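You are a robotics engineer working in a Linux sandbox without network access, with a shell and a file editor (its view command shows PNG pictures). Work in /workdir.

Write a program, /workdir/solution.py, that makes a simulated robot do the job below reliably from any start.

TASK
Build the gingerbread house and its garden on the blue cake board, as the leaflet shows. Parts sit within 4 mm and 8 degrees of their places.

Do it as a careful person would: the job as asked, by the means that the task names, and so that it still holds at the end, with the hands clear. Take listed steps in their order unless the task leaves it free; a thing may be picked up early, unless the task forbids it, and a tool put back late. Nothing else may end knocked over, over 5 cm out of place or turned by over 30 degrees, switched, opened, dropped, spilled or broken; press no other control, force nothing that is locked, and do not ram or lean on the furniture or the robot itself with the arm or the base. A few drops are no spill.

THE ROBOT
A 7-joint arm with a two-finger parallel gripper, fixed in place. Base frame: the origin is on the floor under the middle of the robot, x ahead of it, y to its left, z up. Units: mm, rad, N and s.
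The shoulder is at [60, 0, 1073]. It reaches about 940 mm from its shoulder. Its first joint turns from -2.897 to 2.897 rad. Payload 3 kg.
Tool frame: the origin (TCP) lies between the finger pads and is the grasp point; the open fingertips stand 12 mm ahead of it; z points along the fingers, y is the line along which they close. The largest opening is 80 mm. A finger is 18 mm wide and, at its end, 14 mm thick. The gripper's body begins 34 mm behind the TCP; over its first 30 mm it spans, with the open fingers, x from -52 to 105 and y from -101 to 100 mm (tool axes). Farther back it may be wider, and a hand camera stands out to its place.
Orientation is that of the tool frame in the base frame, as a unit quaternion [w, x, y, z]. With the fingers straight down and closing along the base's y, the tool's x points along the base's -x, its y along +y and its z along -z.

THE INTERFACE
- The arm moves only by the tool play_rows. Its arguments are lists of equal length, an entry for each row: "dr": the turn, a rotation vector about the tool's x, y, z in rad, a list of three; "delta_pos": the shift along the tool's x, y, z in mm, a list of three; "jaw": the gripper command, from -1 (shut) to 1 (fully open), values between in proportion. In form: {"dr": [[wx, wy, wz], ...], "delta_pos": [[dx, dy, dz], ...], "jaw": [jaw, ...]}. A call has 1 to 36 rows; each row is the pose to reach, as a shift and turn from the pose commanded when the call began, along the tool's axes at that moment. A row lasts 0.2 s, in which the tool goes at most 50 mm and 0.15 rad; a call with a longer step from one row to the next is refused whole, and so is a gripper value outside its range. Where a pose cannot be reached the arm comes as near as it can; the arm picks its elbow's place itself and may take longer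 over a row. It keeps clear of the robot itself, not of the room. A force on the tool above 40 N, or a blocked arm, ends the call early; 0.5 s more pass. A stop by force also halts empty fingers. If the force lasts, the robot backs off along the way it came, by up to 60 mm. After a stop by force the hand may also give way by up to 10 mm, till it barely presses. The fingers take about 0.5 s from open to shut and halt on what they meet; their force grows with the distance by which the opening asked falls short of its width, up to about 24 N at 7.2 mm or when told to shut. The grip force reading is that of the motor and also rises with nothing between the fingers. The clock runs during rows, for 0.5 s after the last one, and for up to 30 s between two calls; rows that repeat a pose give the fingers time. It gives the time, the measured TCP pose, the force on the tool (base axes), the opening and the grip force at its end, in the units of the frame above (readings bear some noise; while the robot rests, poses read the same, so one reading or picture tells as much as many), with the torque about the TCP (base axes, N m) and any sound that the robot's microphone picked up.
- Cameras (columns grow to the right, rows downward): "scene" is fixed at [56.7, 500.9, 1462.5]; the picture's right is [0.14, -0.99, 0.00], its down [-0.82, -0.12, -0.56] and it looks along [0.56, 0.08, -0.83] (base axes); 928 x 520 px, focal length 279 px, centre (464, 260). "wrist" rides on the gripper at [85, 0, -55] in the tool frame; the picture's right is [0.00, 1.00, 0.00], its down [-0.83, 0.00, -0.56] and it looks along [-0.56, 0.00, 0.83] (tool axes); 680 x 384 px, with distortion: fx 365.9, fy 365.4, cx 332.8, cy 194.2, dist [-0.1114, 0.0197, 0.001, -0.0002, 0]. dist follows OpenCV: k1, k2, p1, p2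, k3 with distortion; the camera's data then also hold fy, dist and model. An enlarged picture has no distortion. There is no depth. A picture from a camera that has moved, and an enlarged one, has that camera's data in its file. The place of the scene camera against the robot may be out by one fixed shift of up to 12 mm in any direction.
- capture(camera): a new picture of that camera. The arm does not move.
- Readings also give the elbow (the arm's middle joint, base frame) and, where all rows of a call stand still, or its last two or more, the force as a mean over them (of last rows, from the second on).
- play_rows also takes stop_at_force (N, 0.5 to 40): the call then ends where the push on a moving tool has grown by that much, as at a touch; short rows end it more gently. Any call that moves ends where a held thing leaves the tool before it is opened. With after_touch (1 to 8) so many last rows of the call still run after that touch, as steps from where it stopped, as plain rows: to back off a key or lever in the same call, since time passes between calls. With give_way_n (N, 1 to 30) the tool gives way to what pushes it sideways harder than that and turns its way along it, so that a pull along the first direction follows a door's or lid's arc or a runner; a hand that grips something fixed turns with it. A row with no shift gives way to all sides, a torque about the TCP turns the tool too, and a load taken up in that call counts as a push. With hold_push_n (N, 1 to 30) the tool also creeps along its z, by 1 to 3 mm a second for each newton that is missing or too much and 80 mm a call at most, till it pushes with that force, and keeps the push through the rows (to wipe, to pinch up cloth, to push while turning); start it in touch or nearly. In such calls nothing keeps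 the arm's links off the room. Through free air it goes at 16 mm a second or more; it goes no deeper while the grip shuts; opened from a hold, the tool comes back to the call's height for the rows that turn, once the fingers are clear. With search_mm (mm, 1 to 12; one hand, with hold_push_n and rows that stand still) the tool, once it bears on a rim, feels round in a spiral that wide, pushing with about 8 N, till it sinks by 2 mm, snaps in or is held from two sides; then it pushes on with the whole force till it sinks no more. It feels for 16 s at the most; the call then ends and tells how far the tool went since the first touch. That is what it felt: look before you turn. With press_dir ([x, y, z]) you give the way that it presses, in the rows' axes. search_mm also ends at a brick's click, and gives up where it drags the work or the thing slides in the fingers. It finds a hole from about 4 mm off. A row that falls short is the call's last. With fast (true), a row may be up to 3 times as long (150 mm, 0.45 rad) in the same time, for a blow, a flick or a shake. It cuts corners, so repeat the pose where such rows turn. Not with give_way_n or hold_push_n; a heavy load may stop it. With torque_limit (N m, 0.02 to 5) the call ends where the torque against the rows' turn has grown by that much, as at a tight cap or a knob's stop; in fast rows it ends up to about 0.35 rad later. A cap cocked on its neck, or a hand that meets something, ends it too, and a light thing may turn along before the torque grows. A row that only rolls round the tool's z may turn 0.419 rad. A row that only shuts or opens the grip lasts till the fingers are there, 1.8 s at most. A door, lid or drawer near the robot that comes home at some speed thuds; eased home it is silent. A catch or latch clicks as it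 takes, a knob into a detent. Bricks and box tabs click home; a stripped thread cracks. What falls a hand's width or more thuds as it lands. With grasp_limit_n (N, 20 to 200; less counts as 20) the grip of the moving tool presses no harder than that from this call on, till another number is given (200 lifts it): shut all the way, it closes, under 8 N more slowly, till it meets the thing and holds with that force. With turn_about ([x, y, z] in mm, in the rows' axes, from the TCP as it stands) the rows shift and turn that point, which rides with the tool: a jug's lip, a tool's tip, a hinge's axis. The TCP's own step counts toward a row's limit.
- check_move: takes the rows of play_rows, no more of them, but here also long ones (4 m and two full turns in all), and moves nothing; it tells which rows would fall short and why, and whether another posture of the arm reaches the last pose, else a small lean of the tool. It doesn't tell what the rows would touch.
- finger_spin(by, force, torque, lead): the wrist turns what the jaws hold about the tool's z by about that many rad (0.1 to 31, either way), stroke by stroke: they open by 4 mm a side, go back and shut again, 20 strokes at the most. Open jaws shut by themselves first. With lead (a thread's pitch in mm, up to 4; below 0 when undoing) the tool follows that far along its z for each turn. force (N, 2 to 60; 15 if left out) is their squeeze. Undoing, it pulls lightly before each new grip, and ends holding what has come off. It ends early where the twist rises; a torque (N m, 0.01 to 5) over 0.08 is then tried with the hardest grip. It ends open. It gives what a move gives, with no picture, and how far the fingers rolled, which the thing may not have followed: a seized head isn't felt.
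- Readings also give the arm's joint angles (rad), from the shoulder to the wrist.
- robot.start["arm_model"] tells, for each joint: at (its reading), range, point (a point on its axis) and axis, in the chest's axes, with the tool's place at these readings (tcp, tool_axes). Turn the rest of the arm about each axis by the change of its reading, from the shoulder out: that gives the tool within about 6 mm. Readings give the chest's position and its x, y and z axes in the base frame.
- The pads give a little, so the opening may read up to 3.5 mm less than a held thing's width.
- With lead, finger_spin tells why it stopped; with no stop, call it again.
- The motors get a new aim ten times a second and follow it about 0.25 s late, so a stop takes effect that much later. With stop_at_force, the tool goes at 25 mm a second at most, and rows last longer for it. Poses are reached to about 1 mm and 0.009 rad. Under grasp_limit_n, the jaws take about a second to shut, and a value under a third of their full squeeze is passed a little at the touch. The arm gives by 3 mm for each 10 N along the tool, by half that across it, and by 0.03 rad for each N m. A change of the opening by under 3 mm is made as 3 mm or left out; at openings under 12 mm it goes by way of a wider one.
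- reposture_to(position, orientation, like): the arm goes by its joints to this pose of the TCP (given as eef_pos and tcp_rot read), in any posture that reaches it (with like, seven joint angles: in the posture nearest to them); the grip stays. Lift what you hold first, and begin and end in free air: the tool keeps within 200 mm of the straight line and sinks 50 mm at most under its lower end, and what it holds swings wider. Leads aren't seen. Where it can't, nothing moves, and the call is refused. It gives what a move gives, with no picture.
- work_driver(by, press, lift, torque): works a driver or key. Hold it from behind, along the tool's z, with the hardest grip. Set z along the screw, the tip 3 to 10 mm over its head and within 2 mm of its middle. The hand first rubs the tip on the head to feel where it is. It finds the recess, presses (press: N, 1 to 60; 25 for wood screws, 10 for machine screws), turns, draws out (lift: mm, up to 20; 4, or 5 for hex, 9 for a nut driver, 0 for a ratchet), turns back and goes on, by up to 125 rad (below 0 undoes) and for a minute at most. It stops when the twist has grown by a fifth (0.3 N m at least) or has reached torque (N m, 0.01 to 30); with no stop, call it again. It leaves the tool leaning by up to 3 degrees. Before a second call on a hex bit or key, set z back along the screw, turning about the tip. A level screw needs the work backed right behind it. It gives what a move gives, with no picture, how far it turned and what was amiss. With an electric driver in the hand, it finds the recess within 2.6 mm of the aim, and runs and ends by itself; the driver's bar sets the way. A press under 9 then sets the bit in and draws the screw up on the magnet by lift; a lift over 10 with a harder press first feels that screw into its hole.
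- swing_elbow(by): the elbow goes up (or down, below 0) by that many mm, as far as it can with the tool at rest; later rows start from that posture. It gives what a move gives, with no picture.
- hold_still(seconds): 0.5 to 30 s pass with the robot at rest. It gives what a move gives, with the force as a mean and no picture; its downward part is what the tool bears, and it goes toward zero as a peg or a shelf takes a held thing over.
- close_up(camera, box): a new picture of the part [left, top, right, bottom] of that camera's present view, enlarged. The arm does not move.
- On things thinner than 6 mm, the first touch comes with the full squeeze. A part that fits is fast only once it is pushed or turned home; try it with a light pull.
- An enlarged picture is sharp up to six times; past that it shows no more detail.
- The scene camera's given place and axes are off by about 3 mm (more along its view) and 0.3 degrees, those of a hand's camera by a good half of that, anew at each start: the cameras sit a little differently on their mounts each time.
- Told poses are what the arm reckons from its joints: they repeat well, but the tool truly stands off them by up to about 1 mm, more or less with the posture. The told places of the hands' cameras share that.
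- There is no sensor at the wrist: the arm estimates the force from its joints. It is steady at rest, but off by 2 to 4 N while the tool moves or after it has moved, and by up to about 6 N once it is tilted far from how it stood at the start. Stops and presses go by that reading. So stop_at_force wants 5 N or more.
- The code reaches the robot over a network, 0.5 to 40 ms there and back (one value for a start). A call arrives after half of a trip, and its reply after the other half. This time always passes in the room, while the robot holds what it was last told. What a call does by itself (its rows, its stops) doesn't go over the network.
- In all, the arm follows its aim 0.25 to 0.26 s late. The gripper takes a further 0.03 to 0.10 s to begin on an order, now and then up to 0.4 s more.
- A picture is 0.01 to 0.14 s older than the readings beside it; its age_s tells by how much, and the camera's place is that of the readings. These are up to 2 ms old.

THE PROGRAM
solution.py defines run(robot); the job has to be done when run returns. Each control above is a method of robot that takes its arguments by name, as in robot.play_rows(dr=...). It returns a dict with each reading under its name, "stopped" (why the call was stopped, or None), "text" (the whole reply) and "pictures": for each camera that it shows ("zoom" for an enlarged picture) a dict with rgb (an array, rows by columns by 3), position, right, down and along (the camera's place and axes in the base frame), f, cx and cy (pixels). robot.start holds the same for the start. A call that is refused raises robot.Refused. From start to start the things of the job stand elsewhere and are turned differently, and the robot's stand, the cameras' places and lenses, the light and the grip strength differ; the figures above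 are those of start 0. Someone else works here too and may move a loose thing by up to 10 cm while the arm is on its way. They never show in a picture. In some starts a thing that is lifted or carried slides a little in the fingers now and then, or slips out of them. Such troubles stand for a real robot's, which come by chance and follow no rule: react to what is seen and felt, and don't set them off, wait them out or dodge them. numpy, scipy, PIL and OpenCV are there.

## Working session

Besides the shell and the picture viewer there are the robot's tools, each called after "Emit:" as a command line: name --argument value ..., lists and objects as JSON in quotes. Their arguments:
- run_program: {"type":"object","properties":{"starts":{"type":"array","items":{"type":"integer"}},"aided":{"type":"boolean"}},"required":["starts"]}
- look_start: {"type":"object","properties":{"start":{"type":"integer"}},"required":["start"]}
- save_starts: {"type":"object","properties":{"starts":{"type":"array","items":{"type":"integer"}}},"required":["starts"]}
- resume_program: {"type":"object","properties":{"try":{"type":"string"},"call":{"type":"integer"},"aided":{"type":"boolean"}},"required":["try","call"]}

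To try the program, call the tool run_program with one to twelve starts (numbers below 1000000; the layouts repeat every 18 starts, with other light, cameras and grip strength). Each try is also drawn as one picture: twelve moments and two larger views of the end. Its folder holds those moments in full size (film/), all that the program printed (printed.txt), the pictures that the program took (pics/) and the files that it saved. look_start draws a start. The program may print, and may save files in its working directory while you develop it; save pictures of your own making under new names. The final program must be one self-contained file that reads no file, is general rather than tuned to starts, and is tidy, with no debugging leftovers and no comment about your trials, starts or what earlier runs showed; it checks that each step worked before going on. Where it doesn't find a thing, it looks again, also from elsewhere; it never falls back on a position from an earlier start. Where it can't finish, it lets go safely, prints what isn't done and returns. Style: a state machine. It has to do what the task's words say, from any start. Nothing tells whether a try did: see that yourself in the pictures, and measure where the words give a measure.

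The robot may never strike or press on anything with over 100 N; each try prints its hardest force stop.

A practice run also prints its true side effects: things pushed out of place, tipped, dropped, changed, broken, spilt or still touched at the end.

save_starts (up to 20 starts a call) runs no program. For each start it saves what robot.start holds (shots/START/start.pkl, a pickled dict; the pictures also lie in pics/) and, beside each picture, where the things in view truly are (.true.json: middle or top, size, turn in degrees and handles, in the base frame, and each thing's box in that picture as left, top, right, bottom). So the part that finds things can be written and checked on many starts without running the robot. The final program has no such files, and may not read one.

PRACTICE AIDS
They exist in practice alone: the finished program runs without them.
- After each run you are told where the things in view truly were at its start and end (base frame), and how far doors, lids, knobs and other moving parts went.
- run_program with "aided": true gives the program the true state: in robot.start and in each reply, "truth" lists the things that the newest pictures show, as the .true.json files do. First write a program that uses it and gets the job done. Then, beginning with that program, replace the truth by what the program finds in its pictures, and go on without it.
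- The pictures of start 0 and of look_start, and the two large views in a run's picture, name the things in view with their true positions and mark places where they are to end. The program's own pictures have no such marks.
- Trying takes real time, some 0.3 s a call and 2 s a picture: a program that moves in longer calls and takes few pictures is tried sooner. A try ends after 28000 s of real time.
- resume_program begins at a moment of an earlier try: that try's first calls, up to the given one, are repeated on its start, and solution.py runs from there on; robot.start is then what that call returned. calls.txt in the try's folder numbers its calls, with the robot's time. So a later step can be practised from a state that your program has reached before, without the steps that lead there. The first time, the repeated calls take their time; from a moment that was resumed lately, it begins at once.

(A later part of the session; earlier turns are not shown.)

```bash
cd /workdir; cat src/e_plan.py
```

```text
# ------------------------------------------------------------------------------ the plan

@dataclass(eq=False)
class Grip:
    pose: np.ndarray    # of the tool in the part's frame
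    width: float
    cost: float
    squash: float       # to what share of its width the pads press the part


@dataclass
class Kind:
    shape: Shape
    symmetry: int       # in how many turns about its z it looks the same
    grips: list
    squeeze: float      # by how much the jaws are asked to shut under its width
    face: tuple = (0, 1, 0)     # the side from which it is seen best
    rock: float = 0.003         # how far it may rock from pad to pad
    drops: tuple = (0,)         # how far over its seat it may be let go


def grips(width, yaws, spots, tilts, cost=0.0, squash=1.0):
    """Grips with the middle of the pads at spots of a part."""
    return [Grip(pose(spot) @ pointing(yaw, rad(tilt)) @ inverse(PADS), width, cost + (tilt / 35) ** 2, squash)
            for yaw in yaws for spot in spots for tilt in tilts]


BY_FACES, BY_EDGES, ALL_ROUND = (0, np.pi), (-np.pi / 2, np.pi / 2), np.arange(16) * np.pi / 8
SLIGHT, STEEP = (0, -12, 12, -24, 24), (0, -12, 12, -22, 22, -30, 30, -37, 37, -45, 45)


def gumdrop(material):
    holds = grips(19.5, ALL_ROUND, [(0, 0, 15.5)], STEEP) + grips(19.5, ALL_ROUND, [(0, 0, 18)], STEEP, 0.7)
    return Kind(gumdrop_shape(material), 16, holds, 2.7, face=(0, 0, 0), drops=(0, 2, 4))


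def tree(shape):
    """Trees are too thin to be pinched by their faces, so they hang by the tips of a tier."""
    return Kind(shape, 2, grips(33.5, BY_EDGES, [(0, 0, 51)], STEEP), 2.5, rock=0.03)


KINDS = {
    'gable': Kind(gable_shape(), 2, grips(7, BY_FACES, [(0, 0, 84)], SLIGHT, squash=0.9)
                  + grips(7, BY_FACES, [(-45, 0, 56), (45, 0, 56)], STEEP + (-55, 55), 2, 0.9), 4.2),
    'wall': Kind(wall_shape(), 2, grips(7, BY_FACES, [(0, 0, 42)], SLIGHT, squash=0.9), 4.2),
    'door': Kind(door_shape(), 2, grips(29.5, BY_EDGES, [(0, 0, 28)], STEEP)
                 + grips(29.5, BY_EDGES, [(0, -4, 33), (0, 4, 33)], STEEP, 1), 3.3),
    'roof': Kind(roof_shape(), 1, grips(28, BY_FACES, [(8.3, 0, 18)], (0,), squash=0.945)
                 + grips(28, BY_FACES, [(8.3, 0, 20.5)], STEEP[1:], squash=0.945)
                 + grips(25, BY_EDGES, [(8.3, 0, 20.5)], STEEP, 0.5, 0.86), 3.2, face=(0, 0, 1)),
    'chimney': Kind(chimney_shape(), 2, grips(26, BY_FACES, [(0, 0, 32)], STEEP)
                    + grips(28, BY_EDGES, [(0, 0, 35)], STEEP, 1), 2.6),
    'dark tree': tree(dark_tree_shape()),
    'pale tree': tree(pale_tree_shape()),
    'orange gumdrop': gumdrop(ORANGE),
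    'purple gumdrop': gumdrop(PURPLE),
    'yellow gumdrop': gumdrop(YELLOW),
    'fence': Kind(fence_shape(), 2, grips(60, BY_EDGES, [(0, 0, 23), (0, 0, 27)], SLIGHT), 2.5),
    'candy stick': Kind(stick_shape(), 16, grips(12, ALL_ROUND, [(0, 0, 42)], SLIGHT), 3.2, face=(0, 0, 0)),
}


class Part(Body):
    def __init__(self, name, T=NOWHERE, carrier=None):
        self.name, self.kind = name, KINDS[name]
        super().__init__(self.kind.shape, T, carrier)


@dataclass
class Gate:
    """A stretch of the way into a seat on which a part may catch, as heights over the seat."""
    top: float
    passed: float
    swivel: float = 0.0     # the part goes through it turned by this much, to be narrower


@dataclass(eq=False)
class Seat:
    """A part's place on a base, and the way from which it comes in, in its own frame."""
    name: str
    base: Body
    pose: np.ndarray
    gates: list
    rim: bool = True        # whether the last gate is a socket with a level rim
    way: tuple = (0, 0, 1)
    mate: 'Seat' = None     # the seat of the part that it slots into
    part: Part = None
    tries: int = 0

    @property
    def T(self):
        if self.mate:
            return self.base.T @ pose((*self.mate.part.local[:2, 3], 0), self.pose[:3, :3])
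        return self.base.T @ self.pose

    def has(self, part):
        """Whether the part sits here, well within what the leaflet allows."""
        kind, local = part.kind, inverse(self.T) @ part.T
        spin = 0 if kind.symmetry > 2 else wrapped(heading(local[:3, 0]) * kind.symmetry) / kind.symmetry
        return (part.name == self.name and np.linalg.norm(part.centre - apply(self.T, kind.shape.centre)) < 2.8
                and np.hypot(np.arccos(min(local[2, 2], 1)), spin) < rad(5.5))


def leaflet_steps(board):
    def seat(name, place, *gates, yaw=0.0, z=0.0, **more):
        return Seat(name, board, pose((*place, z), Z * yaw), list(gates), **more)

    across, sides = np.pi / 2, (-1, 1)
    pitch = np.arctan2(RIDGE[1] - EAVE[1], EAVE[0])
    on_slope = pose((EAVE[0], 0, EAVE[1]), Y * pitch) @ pose((-42.7, 0, 0))
    dark_trees = [seat('dark tree', place, Gate(10.5, 4.5), yaw=across) for place in TREES]
    return [
        [seat('gable', (0, HOUSE_Y + side * 42.1), Gate(12.5, 3.5)) for side in sides],
        [seat('wall', (side * 51.75, HOUSE_Y), Gate(82, 52, rad(30)), Gate(12.5, 4.5), yaw=across) for side in sides],
        [seat('door', (0, DOOR_Y), Gate(9.5, 4.5))],
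        [Seat('roof', board, pose(Y * HOUSE_Y, Z * yaw) @ on_slope, [Gate(10, 2.5)], rim=False, way=(-0.15, 0, 1))
         for yaw in (0, np.pi)],
        [seat('chimney', (0, HOUSE_Y), Gate(10, 2.5), z=99.3, rim=False)],
        dark_trees,
        [seat('pale tree', place, Gate(70, 65), Gate(35, 30), Gate(10.5, 4.5), rim=False, mate=mate)
         for place, mate in zip(TREES, dark_trees)],
        [seat(colour + ' gumdrop', place, Gate(7, 2.5), rim=False)
         for colour, place in zip(('orange', 'purple', 'yellow'), GUMDROPS)],
        [seat('fence', place, Gate(9.5, 4.5)) for place in FENCES],
        [seat('candy stick', place, Gate(15.5, 6)) for place in STICKS],
    ]


@dataclass
class Plan:
    part: Part
    seat: Seat
    grip: Grip
    turn: float         # of the part on its seat, one of those in which it looks the same
    drop: float
    pick_opening: float = 0.0
    place_opening: float = 0.0

    @property
    def depth(self):
        """How far the fingertips reach down past the part's top."""
        return apply(self.part.T, self.part.shape.corners)[:, 2].max() - self.pick()[2, 3] + 15

    @property
    def way(self):
        return self.seat.T[:3, :3] @ self.seat.way

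    @property
    def seated(self):
        return self.seat.T @ turned(Z, self.turn)

    def pick(self, height=0.0):
        return shifted(self.part.T @ self.grip.pose, Z * height)

    def over(self, height=0.0):
        """The part's pose at a height over the place where it is let go."""
        return shifted(self.seated, self.way * (self.drop + height))

    def place(self, height=0.0):
        return self.over(height) @ self.grip.pose

    def hidden(self, height, bodies):
        """How much of the part the others hide from the camera at a height over its seat."""
        others = [body for body in bodies if body is not self.part]
        return hidden_share(Body(self.part.shape, self.over(height)), self.place(height), others)


def room_for_hand(T, way, width, obstacles):
    """The cost of bringing the open hand to a pose along a way, and the opening that suits best."""
    best = np.inf, 0
    for play, cost in ((7, 0), (4.5, 0.4), (3, 1.2)):
        shape, least = hand_shape(round(width + 2 * play)), 8
        for height in (0, 12, 30, 60):
            if least > 1:
                least = clearance(Body(shape, shifted(T, way * height)), obstacles, least)
        if least > 1:
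            best = min(best, (cost + ((8 - least) / 3.5) ** 2, width + 2 * play))
        if least == 8:
            break
    return best


def hidden_share(body, T, obstacles):
    """How much of a body the obstacles hide from the camera when the tool is at T."""
    origin = (T @ CAMERA)[:3, 3]
    sight = apply(body.T, body.shape.wires[::4]) - origin
    return np.mean(cast(obstacles, origin, unit(sight))[0] < np.linalg.norm(sight, axis=1))


def viewpoints(part, start, bodies):
    """Poses of the tool from which the camera sees a part's face, the best first."""
    others, face = [body for body in bodies if body is not part], part.T[:3, :3] @ part.kind.face

    def cost(T):
        edge_on = max(0.8 - abs((T @ CAMERA)[:3, 2] @ face), 0)
        return strain(T) + 5 * hidden_share(part, T, others) + 10 * edge_on + 0.4 * gap(start, T)[1]

    poses = [looking_at(part.centre, yaw, CAMERA_PITCH, distance) for yaw in ALL_ROUND for distance in (230, 300)]
    return sorted((T for T in poses if strain(T) < np.inf), key=cost)[:10]


def plans(parts, seats, bodies, held=None):
    """The ways to bring one of the parts to one of the seats, the best first; held is the grip, if it has one."""
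    known = {}

    def remembered(function, T, *arguments):
        key = function, (np.round(T, 2) + 0).tobytes()
        if key not in known:
            known[key] = function(T, *arguments)
        return known[key]

    queue = []
    for part, seat in itertools.product(parts, seats):
        kind = part.kind
        turns = np.arange(kind.symmetry) * 2 * np.pi / kind.symmetry if part.name == seat.name else ()
        for turn, drop, grip in itertools.product(turns, kind.drops, [held] if held else kind.grips):
            plan = Plan(part, seat, grip, turn, drop, grip.width if held else 0)
            ends = [plan.place()] if held else [plan.place(), plan.pick()]
            if max(T[2, 2] for T in ends) < -0.55:
                cost = grip.cost + drop / 3 + sum(remembered(strain, T) - 2 * np.log(-T[2, 2]) for T in ends)
                queue.append((cost + 3 * seat.tries, len(queue), plan))
    heapq.heapify(queue)
    while queue and queue[0][0] < np.inf:
        cost, index, plan = heapq.heappop(queue)
        if plan.place_opening:
            yield plan
            continue
        obstacles = [body for body in bodies if body is not plan.part]
        if plan.pick_opening:
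            extra, plan.place_opening = remembered(room_for_hand, plan.place(), plan.way, plan.grip.width, obstacles)
            if extra < np.inf:
                extra += 6 * plan.hidden(plan.seat.gates[-1].top + 3, bodies)
        else:
            extra, plan.pick_opening = remembered(room_for_hand, plan.pick(), Z, plan.grip.width, obstacles)
        heapq.heappush(queue, (cost + extra, index, plan))


def route(hand, load, goal, obstacles):
    """Waypoints to the goal: up, across and down, no higher than it takes; None if there is no room."""
    start, obstacles = hand.T, [body for body in obstacles if body is not load]
    riders = [(hand.shape, np.eye(4))] + ([(load.shape, load.local)] if load else [])

    def room(T, limit):
        return min(clearance(Body(shape, T @ local), obstacles, limit) for shape, local in riders)

    def raised(T, height, pull):
        inward = -pull * unit((T[:3, 3] - SHOULDER) * [1, 1, 0])
        return shifted(T, inward + Z * max(height - T[2, 3], 0))

    lowest = min(start[2, 3], goal[2, 3])
    ends = min(room(start, 10), room(goal, 10)) - 1.5
    for pull, rise in sorted(itertools.product((0, 70, 140), range(0, 301, 30)), key=sum):
        first, last = raised(start, lowest + rise, pull), raised(goal, lowest + rise, pull)
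        legs = (first, last, 20 if rise else ends + 1), (start, first, ends), (last, goal, ends)
        if all(room(T, least + 1) > least and posture(T)[0] < FULL_STRETCH
               for A, B, least in legs for T in sweep(A, B, 18, 0.15)):
            return [first, last, goal]
    return None
```

```bash
cd /workdir; cat src/g_job.py
```

```text
# ------------------------------------------------------------------------------ the job

HOVER = 70.0        # over a grip, for the look before and after
MOST_TRIES = 6      # for each seat
NUDGES = [(0, 0), (0, 0), *[(r * np.cos(a), r * np.sin(a)) for r in (0.8, 1.6) for a in np.arange(5) * 2.5 + r]]


class Job:
    """The state machine: each state is a method that returns the next one."""

    def __init__(self, robot):
        self.arm, self.table = Arm(robot), Table()
        self.steps = leaflet_steps(self.table.board)
        self.plan = None
        self.views = []         # pictures that the next state goes on with
        self.guesses = []       # where a part that went missing may be
        self.gates = []         # those that the part in the hand has still to pass
        self.attempts = 0       # at the first of them
        self.board_searches = 0

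    def run(self):
        state = self.find_board
        while state:
            state = state()

    # -- helpers

    @property
    def seats(self):
        return [seat for step in self.steps for seat in step]

    @property
    def open_seats(self):
        """The free seats of the first step that is not done."""
        return next(filter(None, ([seat for seat in step if not seat.part] for step in self.steps)), [])

    @property
    def load(self):
        return next(iter(self.table.riders(self.arm.hand)), None)

    def follow_route(self, goal):
        path = route(self.arm.hand, self.load, goal, self.table.bodies)
        if not (path and self.arm.reaches(*path) and self.arm.move(*path)):
            return False
        self.arm.raise_elbow()
        return True

    def travel(self, goal):
        """Goes to a pose round everything that is known, if need be by way of an easy pose; tells whether it arrived."""
        if self.follow_route(goal):
            return True
        easy = easy_pose(bearing(self.arm.T[:3, 3]))
        return ((self.arm.holding or not self.load) and self.arm.reaches(easy, goal)
                and self.follow_route(easy) and self.follow_route(goal))

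    def view_of(self, target, swing=0.0, pitch=0.35, distance=440):
        """A picture of a point in a list, which is empty if the arm cannot get there."""
        arrived = self.travel(looking_at(target, bearing(target) + swing, pitch, distance))
        return [self.arm.look()] if arrived else []

    def look_at(self, body, margin=8):
        """The whole view from where the hand is, and an enlarged one of a body."""
        whole = self.arm.look()
        return [whole, *self.arm.look_closer(body, whole, margin)]

    def first_workable(self, candidates):
        for plan in itertools.islice(candidates, 60):
            fetch = [] if self.load else [plan.pick(HOVER), plan.pick(), plan.pick(HOVER)]
            if self.arm.reaches(easy_pose(bearing(plan.part.centre)), *fetch, plan.place(HOVER), plan.place()):
                return plan
        return None

    def detours(self, parts, seats):
        """Plans that park a part where it can be taken anew with a grip that suits its seat."""
        for part in parts:
            for place in self.table.parking(part):
                parked = Part(part.name, place.T)
                if not place.has(part) and self.first_workable(plans([parked], seats, self.table.others(part))):
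                    yield from itertools.islice(plans([part], [place], self.table.bodies), 12)

    # -- states that find things

    def find_board(self):
        arm, table = self.arm, self.table
        self.board_searches += 1
        table.locate(table.board, [arm.look('scene')], SHOULDER, 1200)
        arm.move(shifted(arm.T, Z * max(1100 - arm.T[2, 3], 0)))
        guesses = [table.board.centre] * table.board.found
        guesses += [around_shoulder(angle, 580) for angle in bearing(arm.T[:3, 3]) + np.arange(0, -3, -0.6)]
        for guess in guesses:
            self.views = self.view_of(guess)
            if self.views and table.locate(table.board, self.views, guess, 600):
                arm.gains = arm.gains * white_balance(table.board, self.views)
                self.views[0].adjust(arm.correction, arm.gains)
                return self.find_leaflet
        return self.finish

    def find_leaflet(self):
        table, middle = self.table, self.table.board.centre
        behind = around_shoulder(bearing(middle), radius(middle) + 220) + Z * 130
        for swing in (0, 0.4, -0.4):
            if table.locate(table.leaflet, self.views + self.view_of(behind, swing, 1.0, 480), middle, 450):
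                break
        return self.calibrate_camera

    def calibrate_camera(self):
        arm, table = self.arm, self.table
        close = [view for swing, pitch in ((1.1, 0.6), (0, 0.1), (-1.1, 0.6))
                 for view in self.view_of(table.board.centre, swing, pitch, 260)]
        if fit(table.board, self.views + close, table.bodies, FLAT, 10) < 0.6 * SEEN:
            return self.find_board if self.board_searches < 3 else self.finish
        arm.correction = calibrate(table.board, self.views + close, table.bodies)
        return self.survey

    def survey(self):
        """Looks to both sides of the board for whatever has not been found."""
        table, middle = self.table, self.table.board.centre
        for swing, farther in ((0.6, 0), (0.9, 0), (0.4, 150), (0.3, -150)):
            missing = [body for body in (table.rack, *table.riders(None), table.tray) if not body.found]
            if not missing:
                break
            for side in (-1, 1):
                self.views += self.view_of(around_shoulder(bearing(middle) + side * swing, radius(middle) + farther))
            for body in missing:
                if not table.locate(body, self.views, middle, 600) and self.plan and body in table.parts:
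                    table.identify(body, self.views, table.sightings(body, self.views, middle, 600))
        return self.choose

    def seek(self):
        """Looks from three sides for a part that is not where it was taken to be."""
        table, part = self.table, self.plan.part
        middle = np.r_[part.centre[:2], RACK_TOP + 20]
        views = [view for swing in (0, 1.1, -1.1) for view in self.view_of(middle, swing, 0.5, 330)]
        for body in (table.board, table.rack, table.tray):
            if np.linalg.norm(body.centre - middle) < 220 and not table.follow(body, views, 6):
                table.locate(body, views, body.centre, 350)
        guesses = [part.T, *self.guesses, *table.sightings(part, views, middle, 220)]
        if not table.identify(part, views, guesses):
            part.put(NOWHERE, None)
        for seat in self.open_seats:
            if seat.has(part):
                seat.part = part
        self.guesses = []
        return self.choose

    # -- states that fetch a part

    def choose(self):
        table, seats = self.table, [seat for seat in self.open_seats if seat.tries < MOST_TRIES]
        if not seats:
            return self.finish
        used = [seat.part for seat in self.seats]
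        parts = [part for part in table.parts if part not in used and part.name in [seat.name for seat in seats]]
        ready = [part for part in parts if part.found and table.free_to_lift(part)]
        plan = self.first_workable(plans(ready, seats, table.bodies)) or self.first_workable(self.detours(ready, seats))
        if plan:
            self.plan = plan
            (plan.seat if plan.seat in seats else seats[0]).tries += 1
            return self.approach
        if all(part.found for part in parts):
            return self.finish
        for seat in seats:
            seat.tries += MOST_TRIES // 2
        self.views = []
        return self.survey

    def approach(self):
        arm, table, plan, part = self.arm, self.table, self.plan, self.plan.part
        arm.jaws(plan.pick_opening)
        if not self.travel(plan.pick(HOVER)):
            return self.choose
        expected, self.views = part.T, self.look_at(part)
        if part.carrier:
            seen = table.follow(part.carrier, self.views, 6) and table.refit(part, self.views, SNUG, 3)
        else:
            seen = table.refit_loose(part, self.views)
        if not seen:
            return self.seek
        return self.grasp if gap(part.T, expected)[0] < 8 else self.choose

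    def grasp(self):
        arm, table, plan, part = self.arm, self.table, self.plan, self.plan.part
        height = plan.depth + 8
        arm.move(plan.pick(height))
        views = self.look_at(part)
        if not table.refit(part, views, np.multiply(SNUG, 0.6), 2.5):
            return self.seek
        arm.settle(plan.pick(height))
        if arm.creep(-Z * height, 3):
            arm.settle(plan.pick())
            arm.jaws(plan.grip.width - part.kind.squeeze)
            if arm.holding and arm.width < plan.grip.width + 3:
                self.guesses = [part.T]
                # The pads centre and square the part; its other errors stay.
                error = twist(inverse(plan.pick()) @ arm.T) * [1, 0, 1, 0, 1, 0]
                part.put(arm.T @ inverse(plan.grip.pose @ pose(error[:3], error[3:])), arm.hand)
                return self.lift
            arm.jaws(plan.pick_opening)
        arm.creep(Z * height, 4, 8)
        return self.seek

    def lift(self):
        arm = self.arm
        for height, stride in ((16, 3), (25, 5)):
            arm.creep(Z * height, stride, 10)
            if not arm.holding:
                return self.lost
        return self.carry

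    def lost(self):
        """The part has slipped out of the fingers."""
        arm, plan, part = self.arm, self.plan, self.plan.part
        self.guesses.append(plan.seated)
        fallen = shifted(part.T, Z * (RACK_TOP - part.T[2, 3]))
        part.put(min(fallen, *self.guesses, key=lambda T: gap(T, fallen)[0] + 30 * (T is fallen)), None)
        arm.jaws(plan.pick_opening)
        arm.creep(Z * 50, 5, 10)
        return self.seek

    # -- states that set a part in

    def target(self, height, nudge=(0, 0), swivel=0.0):
        """The tool's pose that holds the part at a height over its seat."""
        return self.plan.over(height) @ pose((*nudge, 0), Z * swivel) @ inverse(self.load.local)

    def height(self):
        """How high the part in the hand is over its seat."""
        return (inverse(self.plan.over()) @ self.load.T)[2, 3]

    def go_to_height(self, height):
        if abs(height - self.height()) > 1:
            self.arm.creep(self.plan.way * (height - self.height()), 4, 9)

    def lookout(self):
        """The height from which the part in the hand and its seat are first looked at."""
        heights = self.plan.seat.gates[0].top + np.arange(25, 101, 15)
        return next((height for height in heights if self.plan.hidden(height, self.table.bodies) < 0.25), heights[0])

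    def easiest(self, *poses):
        """Of poses of the tool, the one that suits the arm best and leaves the hand the most room."""
        obstacles = self.table.others(self.load)
        return min(poses, key=lambda T: strain(T) - clearance(Body(self.arm.hand.shape, T), obstacles, 10))

    def entry(self, height, nudge=(0, 0)):
        """The target for the next gate, turned as that asks, the way that is nearest."""
        poses = [self.target(height, nudge, side * self.gates[0].swivel) for side in (-1, 1)]
        return min(poses, key=lambda T: gap(T, self.arm.T)[1])

    def watch(self):
        """Refits the part in the hand and its seat to fresh pictures; tells whether the seat's base was seen."""
        arm, table, part, seat = self.arm, self.table, self.load, self.plan.seat
        views = self.look_at(part, 14)
        table.refit_held(part, self.plan.grip.squash, views, arm.T @ PADS)
        seen = seat.base is TABLE or table.follow(seat.base, views[:1])
        if seat.mate:
            table.refit(seat.mate.part, views, (0.3, 0.5, 0.1, 0.003, 0.002, 0.005), 2.5)
        return seen

    def sound(self):
        """Sets the part down on its socket's rim, to square it and to feel how far it hangs from the fingers."""
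        rim, part = self.gates[0].top, self.load
        self.go_to_height(rim + 16)
        self.arm.settle(self.easiest(self.target(rim + 16, (0, 5)), self.target(rim + 16, (0, -5))))
        if not self.arm.creep(self.plan.way * -20, 1.5, 7):
            part.T = shifted(part.T, Z * (rim + 0.5 - self.height()))
        self.go_to_height(rim + 5)

    def carry(self):
        table, seat = self.table, self.plan.seat
        self.gates, self.attempts = list(seat.gates), 0
        for looked_again in (False, True):
            height, swivel = self.lookout(), self.gates[0].swivel
            arrived = self.travel(self.easiest(self.target(height, swivel=swivel), self.target(height, swivel=-swivel)))
            if not self.arm.holding:
                return self.lost
            if not arrived:
                return self.put_back
            if self.watch() or looked_again:
                break
            views = self.view_of(seat.base.centre) + self.view_of(seat.base.centre, 0.8)
            if not (table.follow(seat.base, views, 8) or table.locate(seat.base, views, seat.base.centre, 350)):
                return self.put_back
        return self.insert

    def insert(self):
        arm, plan, gate = self.arm, self.plan, self.gates[0]
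        self.go_to_height(gate.top + 3)
        self.watch()
        self.go_to_height(gate.top + 3)
        arm.settle(self.entry(gate.top + 3, NUDGES[self.attempts]), self.load.local[:3, 3])
        goal = gate.passed - 2.5 if self.gates[1:] else 0 if plan.drop else -2
        arm.creep(plan.way * (goal - self.height()), 1.5, 9)
        if not arm.holding:
            return self.lost
        self.watch()
        if self.height() > gate.passed:
            return self.back_off
        self.gates, self.attempts = self.gates[1:], 0
        if not self.gates:
            return self.release
        arm.settle(self.target(self.height()))
        return self.insert

    def back_off(self):
        """The part has stopped short: it has caught on something, or hangs lower than it was taken to."""
        seat = self.plan.seat
        self.attempts += 1
        if self.attempts == len(NUDGES):
            self.go_to_height(seat.gates[0].top + 15)
            return self.put_back
        if seat.rim and not self.gates[1:] and self.attempts % 4 == 1:
            self.sound()
        if self.gates[0] is seat.gates[0]:
            self.go_to_height(self.lookout())
            self.watch()
        return self.insert if self.arm.holding else self.lost

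    def put_back(self):
        """Finds a place to park the part in the hand."""
        table, plan = self.table, self.plan
        if not self.arm.holding:
            return self.lost
        if plan.seat not in self.seats:
            return self.set_down
        parking = self.first_workable(plans([plan.part], table.parking(plan.part), table.bodies, plan.grip))
        if not parking:
            return self.set_down
        self.plan = parking
        return self.carry

    def set_down(self):
        """Lowers the part until it rests on whatever is under it, and lets go."""
        arm, plan, part = self.arm, self.plan, self.plan.part
        arm.creep(Z * (TABLE_TOP - 3 - apply(part.T, part.shape.corners)[:, 2].min()), 4, 7)
        arm.jaws(plan.grip.width + 9)
        part.put(part.T, None)
        arm.creep(Z * (plan.depth + 12), 4, 8)
        return self.seek

    def release(self):
        arm, plan = self.arm, self.plan
        arm.jaws(plan.place_opening)
        plan.part.put(plan.seated, None if plan.seat.base is TABLE else plan.seat.base)
        self.guesses = []
        arm.creep(plan.way * (plan.depth + 12), 4, 8)
        return self.check if plan.seat in self.seats else self.choose

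    def check(self):
        """Looks whether the part sits in its place now that it is let go."""
        arm, table, plan, part = self.arm, self.table, self.plan, self.plan.part
        if any(map(self.travel, viewpoints(part, arm.T, table.bodies))):
            views = self.look_at(part)
            table.follow(table.board, views)
            if table.identify(part, views, [plan.seated]) and plan.seat.has(part):
                plan.seat.part = part
                return self.choose
        self.guesses = [plan.seated]
        return self.seek

    def finish(self):
        self.travel(easy_pose(bearing(self.arm.T[:3, 3])))
        undone = [seat.name for seat in self.seats if not seat.part]
        print('Not done: ' + ', '.join(undone) if undone else 'The house and its garden are built.')


def run(robot):
    Job(robot).run()
```

```bash
cd /workdir; cat src/d_arm.py src/f_table.py
```

```text
# ------------------------------------------------------------------------------ the arm

SHOULDER = np.array([60.0, 0.0, 1073.0])
FULL_STRETCH = 716.0            # from the shoulder to the wrist
CAMERA = pose((85, 0, -55), np.array([[0, -0.826, -0.564], [1, 0, 0], [0, -0.564, 0.826]]))
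CAMERA_PITCH = rad(34.3)        # between the fingers and the camera's line of sight
PADS = pose((0, 0, 3))          # the middle of the pads
WHOLE = {'wrist': (0, 0, 680, 384), 'scene': (0, 0, 928, 520)}
MOST_ROWS = 30


def pointing(yaw, tilt=0.0):
    """Fingers down with the camera looking toward yaw, then tilted toward where it looks."""
    return turned(Z, yaw) @ turned(Y, -tilt) @ pose(turn=np.diag([-1.0, 1.0, -1.0]))


def looking_at(target, yaw, pitch, distance):
    """The tool's pose from which the camera sees the target, pitch away from straight down."""
    T = pointing(yaw, pitch - CAMERA_PITCH)
    return shifted(T, target - apply(T @ CAMERA, Z * distance))


def bearing(point):
    return heading(point - SHOULDER)


def radius(point):
    return np.linalg.norm((point - SHOULDER)[:2])


def around_shoulder(angle, distance):
    """The point of the table at this bearing and radius."""
    return np.r_[SHOULDER[:2] + distance * np.array([np.cos(angle), np.sin(angle)]), RACK_TOP]


def easy_pose(angle):
    """A pose high over the table at this bearing, with every joint well within its range."""
    return shifted(pointing(angle + np.pi / 4), around_shoulder(angle, 470) + Z * 270)


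def posture(T):
    """With the elbow up: the wrist's distance from the shoulder, its bend, and its roll from mid-range."""
    x, z = T[:3, 0], T[:3, 2]
    line = T[:3, 3] - 207 * z - SHOULDER
    line -= 88 * unit(line - (line @ z) * z)
    stretch = np.linalg.norm(line)
    at_wrist = np.arccos(np.clip((393 ** 2 + stretch ** 2 - 327 ** 2) / (2 * 393 * stretch), -1, 1))
    pitch = np.arcsin(line[2] / stretch) - at_wrist - 0.21
    forearm = unit(line * [1, 1, 0]) * np.cos(pitch) + Z * np.sin(pitch)
    level, hinge = unit(np.cross(Z, line)), np.cross(forearm, z)
    side = np.sign(hinge @ level)
    hinge = side * hinge + 0.6 * level
    roll = np.arctan2(z @ np.cross(hinge, x), hinge @ x)
    return stretch, side * np.arccos(forearm @ z), wrapped(0.75 * np.pi + roll)


def strain(T):
    """How awkward a pose is for the arm; infinite if it is out of the question."""
    stretch, bend, roll = posture(T)
    if stretch > FULL_STRETCH or bend < -0.55 or abs(roll) > 2.7:
        return np.inf
    return (max(stretch - 650, 0) / 25) ** 2 + (max(0.45 - bend, 0) / 0.35) ** 2 + (max(abs(roll) - 2, 0) / 0.35) ** 2


def sweep(A, B, stride, turn, eased=False):
    """Poses from A to B, a stride and a turn apart at most, the way round that the wrist allows."""
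    def attitude(T):
        axis = np.cross(-Z, T[:3, 2])
        lean = unit(axis) * np.arctan2(np.linalg.norm(axis), -T[2, 2])
        return np.r_[T[:3, 3], lean, heading(-(pose(turn=-lean) @ T)[:3, 0])]

    start, change = attitude(A), attitude(B) - attitude(A)
    allowed = wrapped(bearing(B[:3, 3]) - bearing(A[:3, 3])) - (posture(B)[2] - posture(A)[2])
    change[6] = allowed + wrapped(change[6] - allowed) if gap(A, B)[1] > 0.3 else wrapped(change[6])
    count = max(np.linalg.norm(change[:3]) / stride, (np.linalg.norm(change[3:6]) + abs(change[6])) / turn, 1e-6)
    shares = np.linspace(0, 1, int(np.ceil(count * 1.5 + 1 if eased else count)) + 1)[1:]
    shares = shares ** 2 * (3 - 2 * shares) if eased else shares
    return [pose(at[:3], at[3:6]) @ pointing(at[6]) for at in start + shares[:, None] * change]


class Arm:
    """Moves the tool, works the jaws and takes pictures."""

    def __init__(self, robot):
        self.robot = robot
        self.opening = 80.0
        self.hand = Body(hand_shape(80), np.eye(4))
        self.correction, self.gains = np.eye(4), np.ones(3)
        self._note(robot.start)
        self.commanded = self.T

    def _note(self, reply):
        self.width, self.grip_force, self.elbow = reply['width'], reply['grasp_force'], np.array(reply['elbow'])
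        self.hand.T = pose(reply['eef_pos'], Rotation.from_quat(np.roll(reply['tcp_rot'], -1)).as_matrix())
        self.hand.shape = hand_shape(round(self.width))

    @property
    def T(self):
        return self.hand.T

    @property
    def holding(self):
        return self.grip_force > 1 and self.width > self.opening + 0.3

    def _rows(self, poses):
        steps = np.array([twist(inverse(self.commanded) @ T) for T in poses])
        for before, turn in zip(steps[:, 3:], steps[1:, 3:]):
            turn[:] = min(turn, turn - 2 * np.pi * unit(turn), key=lambda way: np.linalg.norm(way - before))
        return dict(delta_pos=steps[:, :3].tolist(), dr=steps[:, 3:].tolist(), jaw=[self.opening / 40 - 1] * len(poses))

    def _play(self, poses, **options):
        for some in np.array_split(np.array(poses), -(-len(poses) // MOST_ROWS)):
            reply = self.robot.play_rows(**self._rows(some), **options)
            self._note(reply)
            # The joints stick and slip, so one reading tells only roughly what is commanded.
            self.commanded = self.T if reply['stopped'] else between(some[-1], self.T, 0.4)
            if reply['stopped']:
                return False
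        return True

    def _through(self, goals, *pace):
        return [T for A, B in zip([self.commanded, *goals], goals) for T in sweep(A, B, *pace)]

    def reaches(self, *goals):
        """Whether the arm can go through these poses in turn."""
        try:
            return 'would fall short' not in self.robot.check_move(**self._rows(self._through(goals, 400, 1.0)))
        except self.robot.Refused:
            return False

    def move(self, *goals):
        """Straight moves through free air; tells whether the arm arrived."""
        free = self._play(self._through(goals, 45, 0.14, True))
        distance, angle = gap(self.T, goals[-1])
        return free and distance < 6 and angle < 0.05

    def settle(self, goal, point=(0, 0, 0)):
        """Goes to a pose close by, until a point that rides with the tool is well in its place."""
        for _ in range(4):
            miss = apply(goal, point) - apply(self.T, point)
            if np.linalg.norm(miss * [1, 1, 0.4]) < 0.55 and gap(self.T, goal)[1] < 0.009:
                break
            self.move(goal)

    def creep(self, shift, stride, force=6.0):
        """A slow straight shift that ends at a touch; tells whether it went all the way."""
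        return self._play(sweep(self.commanded, shifted(self.commanded, shift), stride, 1), stop_at_force=force)

    def jaws(self, opening):
        self.opening = float(np.clip(opening, 0, 80))
        self._play([self.commanded] * 3)

    def raise_elbow(self):
        """Brings the elbow back over the line to the wrist if it has strayed to the side."""
        wrist = apply(self.T, Z * -207)
        if abs((self.elbow - SHOULDER) @ unit(np.cross(Z, wrist - SHOULDER))) > 45:
            self._note(self.robot.swing_elbow(by=100))

    def look(self, camera='wrist', box=None):
        """An undistorted picture of a part of the camera's view, by default of all."""
        reply = self.robot.close_up(camera=camera, box=[int(edge) for edge in box or WHOLE[camera]])
        picture, hand = reply['pictures']['zoom'], Body(self.hand.shape, self.T)
        return View(picture, hand, self.correction, self.gains) if camera == 'wrist' else View(picture, hand)

    def look_closer(self, body, whole, margin):
        """An enlarged picture of a body that the whole view shows, in a list; none if it would gain nothing."""
        pixels, depth = whole.project(apply(body.T, body.shape.wires))
        shown = whole.holds(pixels)
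        if not shown.any():
            return []
        # The raw picture, in which the box is given, has a longer focal length at its middle.
        flat = (pixels[shown] - whole.middle) / whole.focal
        pixels = whole.middle + 366 * flat * (1 - 0.1 * np.minimum((flat ** 2).sum(1, keepdims=True), 1))
        low, high = pixels.min(0), pixels.max(0)
        share = max(((high - low + 2 * margin * 366 / depth[shown].min()) / whole.size).max(), 1 / 4)
        if share > 0.8:
            return []
        size = np.array(WHOLE['wrist'][2:])
        corner = np.clip((low + high - share * size) / 2, 0, (1 - share) * size)
        return [self.look(box=[*corner, *(corner + share * size)])]


# ------------------------------------------------------------------------------ the table

LOOSE_PARTS = ('roof', 'roof', 'chimney', 'orange gumdrop', 'purple gumdrop', 'yellow gumdrop')
SEEN = 0.42     # the support from which a fit is believed

# How far a body's pose may be off, as twists in its own frame.
FLAT = (8, 8, 0, 0, 0, 0.08)
SNUG = (1, 1, 0.2, 0.008, 0.003, 0.02)
FREE = (4, 4, 4, 0.1, 0.1, 0.1)


def levelled(T, height):
    return pose((*T[:2, 3], height), Z * heading(T[:3, 0]))


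def lying(shape, turn, level):
    """The pose at the origin in which a shape, so turned, rests on a level."""
    return pose((0, 0, level - apply(turn, shape.corners)[:, 2].min())) @ turn


class Table:
    """What stands on the table and where, as far as the pictures have shown it."""

    def __init__(self):
        self.board, self.leaflet = Body(board_shape()), Body(leaflet_shape())
        self.rack, self.tray = Body(rack_shape()), Body(tray_shape())
        self.levels = {self.board: BOARD_TOP, self.leaflet: TABLE_TOP, self.rack: RACK_TOP, self.tray: TABLE_TOP}
        self.slots = [Seat(name, self.rack, pose((x, y, 0)), [Gate(11, 4.5)])
                      for name, (_, _, places) in RACK_SLOTS.items() for x, y in places]
        self.parts = [Part(slot.name, slot.T, self.rack) for slot in self.slots] + [Part(name) for name in LOOSE_PARTS]
        self.bodies = [TABLE, *self.levels, *self.parts]

    def riders(self, body):
        return [part for part in self.parts if part.carrier is body]

    def others(self, body):
        return [other for other in self.bodies if other is not body]

    def under(self, point):
        """The board or the rack, if the point is over one of them."""
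        bases = [self.board, self.rack]
        return [*bases, None][cast(bases, point + Z * 50, -Z[None])[1][0]]

    def free_to_lift(self, part):
        above = [other for other in self.parts if other is not part]
        return all(clearance(Body(part.shape, shifted(part.T, Z * height)), above, 1) > -2 for height in (8, 20))

    def parking(self, part):
        """Free places where a part can stand for a while: slots of the rack, or the tray's floor."""
        seats = [slot for slot in self.slots if slot.name == part.name] or [
            Seat(part.name, TABLE, inverse(TABLE.T) @ self.tray.T @ pose((x, y, 4), Z * yaw), [Gate(10, 2)], rim=False)
            for x in (-30, 30) for y in (-80, 0, 80) for yaw in ALL_ROUND[::4] if yaw < 2 * np.pi / part.kind.symmetry]
        others = [other for other in self.parts if other is not part]
        return [seat for seat in seats if seat.T[2, 3] > 0 and clearance(Body(part.shape, seat.T), others, 9) > 8]

    def locate(self, body, views, middle, within):
        """Searches the views for an upright body within a distance of a point; tells whether it is there."""
        group = [body, *self.riders(body)]
        known = [other for other in self.bodies if other not in group]
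        rest, turn = pose((0, 0, self.levels.get(body, TABLE_TOP + 2))), np.pi
        if body is self.leaflet:
            rest, turn = rest @ turned(Z, bearing(middle) - np.pi / 2), 0.7
        spread = FLAT if body in self.levels else (5, 5, 2, 0, 0, 0.1)
        found = [(0, body.T)]
        for merit, body.T in search(group, [rest], views, known, middle, within, turn):
            support = fit(body, views, known, spread, np.clip(body.shape.radius / 7, 6, 20), group[1:])
            if support > SEEN:
                found.append((support * merit, body.T))
        body.T = max(found, key=lambda pair: pair[0])[1]
        return len(found) > 1

    def sightings(self, part, views, middle, within):
        """Poses in which a part may stand or lie within a distance of a point."""
        turns = [np.eye(4), turned(X, np.pi / 2), turned(X, np.pi)]
        rests = [lying(part.shape, turn, level) for turn in turns for level in (TABLE_TOP + 2, RACK_TOP + 2, 763)]
        return [T for _, T in search([part], rests, views, self.others(part), middle, within, wanted=6)]

    def identify(self, part, views, guesses):
        """Puts a part where the views bear out one of the guesses best; tells whether they bear out any."""
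        found = [(SEEN, part.T)]
        for guess in guesses:
            for spread, reach, credit in ((SNUG, 3, 0.05), (FREE, 9, 0)):
                part.T = guess
                found.append((fit(part, views, self.bodies, spread, reach) + credit, part.T))
        support, T = max(found, key=lambda pair: pair[0])
        part.put(T, self.under(apply(T, part.shape.centre)))
        return support > SEEN

    def follow(self, body, views, reach=4):
        """Refits the board, the rack or the tray; tells whether it is where it was taken to be."""
        before = body.T = levelled(body.T, self.levels[body])
        spread = (reach / 2, reach / 2, 0.5, 0.001, 0.001, reach / 300)
        if fit(body, views, self.bodies, spread, reach, self.riders(body)) < SEEN:
            body.T = before
            return False
        return True

    def refit(self, part, views, spread, reach):
        """Refits a part; tells whether it is where it was taken to be."""
        before = part.T
        if fit(part, views, self.bodies, spread, reach) < SEEN:
            part.T = before
            return False
        return True

    def refit_loose(self, part, views):
        """Refits a loose part, which stands level unless it rests on a rim."""
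        if not self.refit(part, views, (3, 3, 2, 0.06, 0.06, 0.08), 6):
            return False
        free = part.T
        part.T = levelled(free, min(TABLE_TOP, TRAY_FLOOR, key=lambda level: abs(level - free[2, 3])))
        distance, angle = gap(part.T, free)
        if distance > 3 or angle > 0.07 or not self.refit(part, views, (1, 1, 0.5, 0.003, 0.003, 0.04), 3):
            part.T = free
        return True

    def refit_held(self, part, squash, views, pads):
        """Refits the part in the fingers if it has clearly slid or swung between the pads."""
        shape = part.shape.squashed(inverse(part.T) @ pads, squash)

        def attempt(slide, spread):
            body = Body(shape, shifted(part.T, -Z * slide))
            return fit(body, views, self.others(part), spread, 4, frame=pads), body.T

        as_held, _ = attempt(0, (0.05, 0.1, 0.05, 0.0005, 0.0005, 0.0005))
        swung = (0.5, 0.25, 1.5, part.kind.rock, 0.03, 0.004)
        support, T = max((attempt(slide, swung) for slide in (0, -4, 4, 8, 12)),
                         key=lambda found: found[0] - 0.004 * gap(part.T, found[1])[0])
        if support > max(as_held + 0.06, 0.6):
            part.T = T
```

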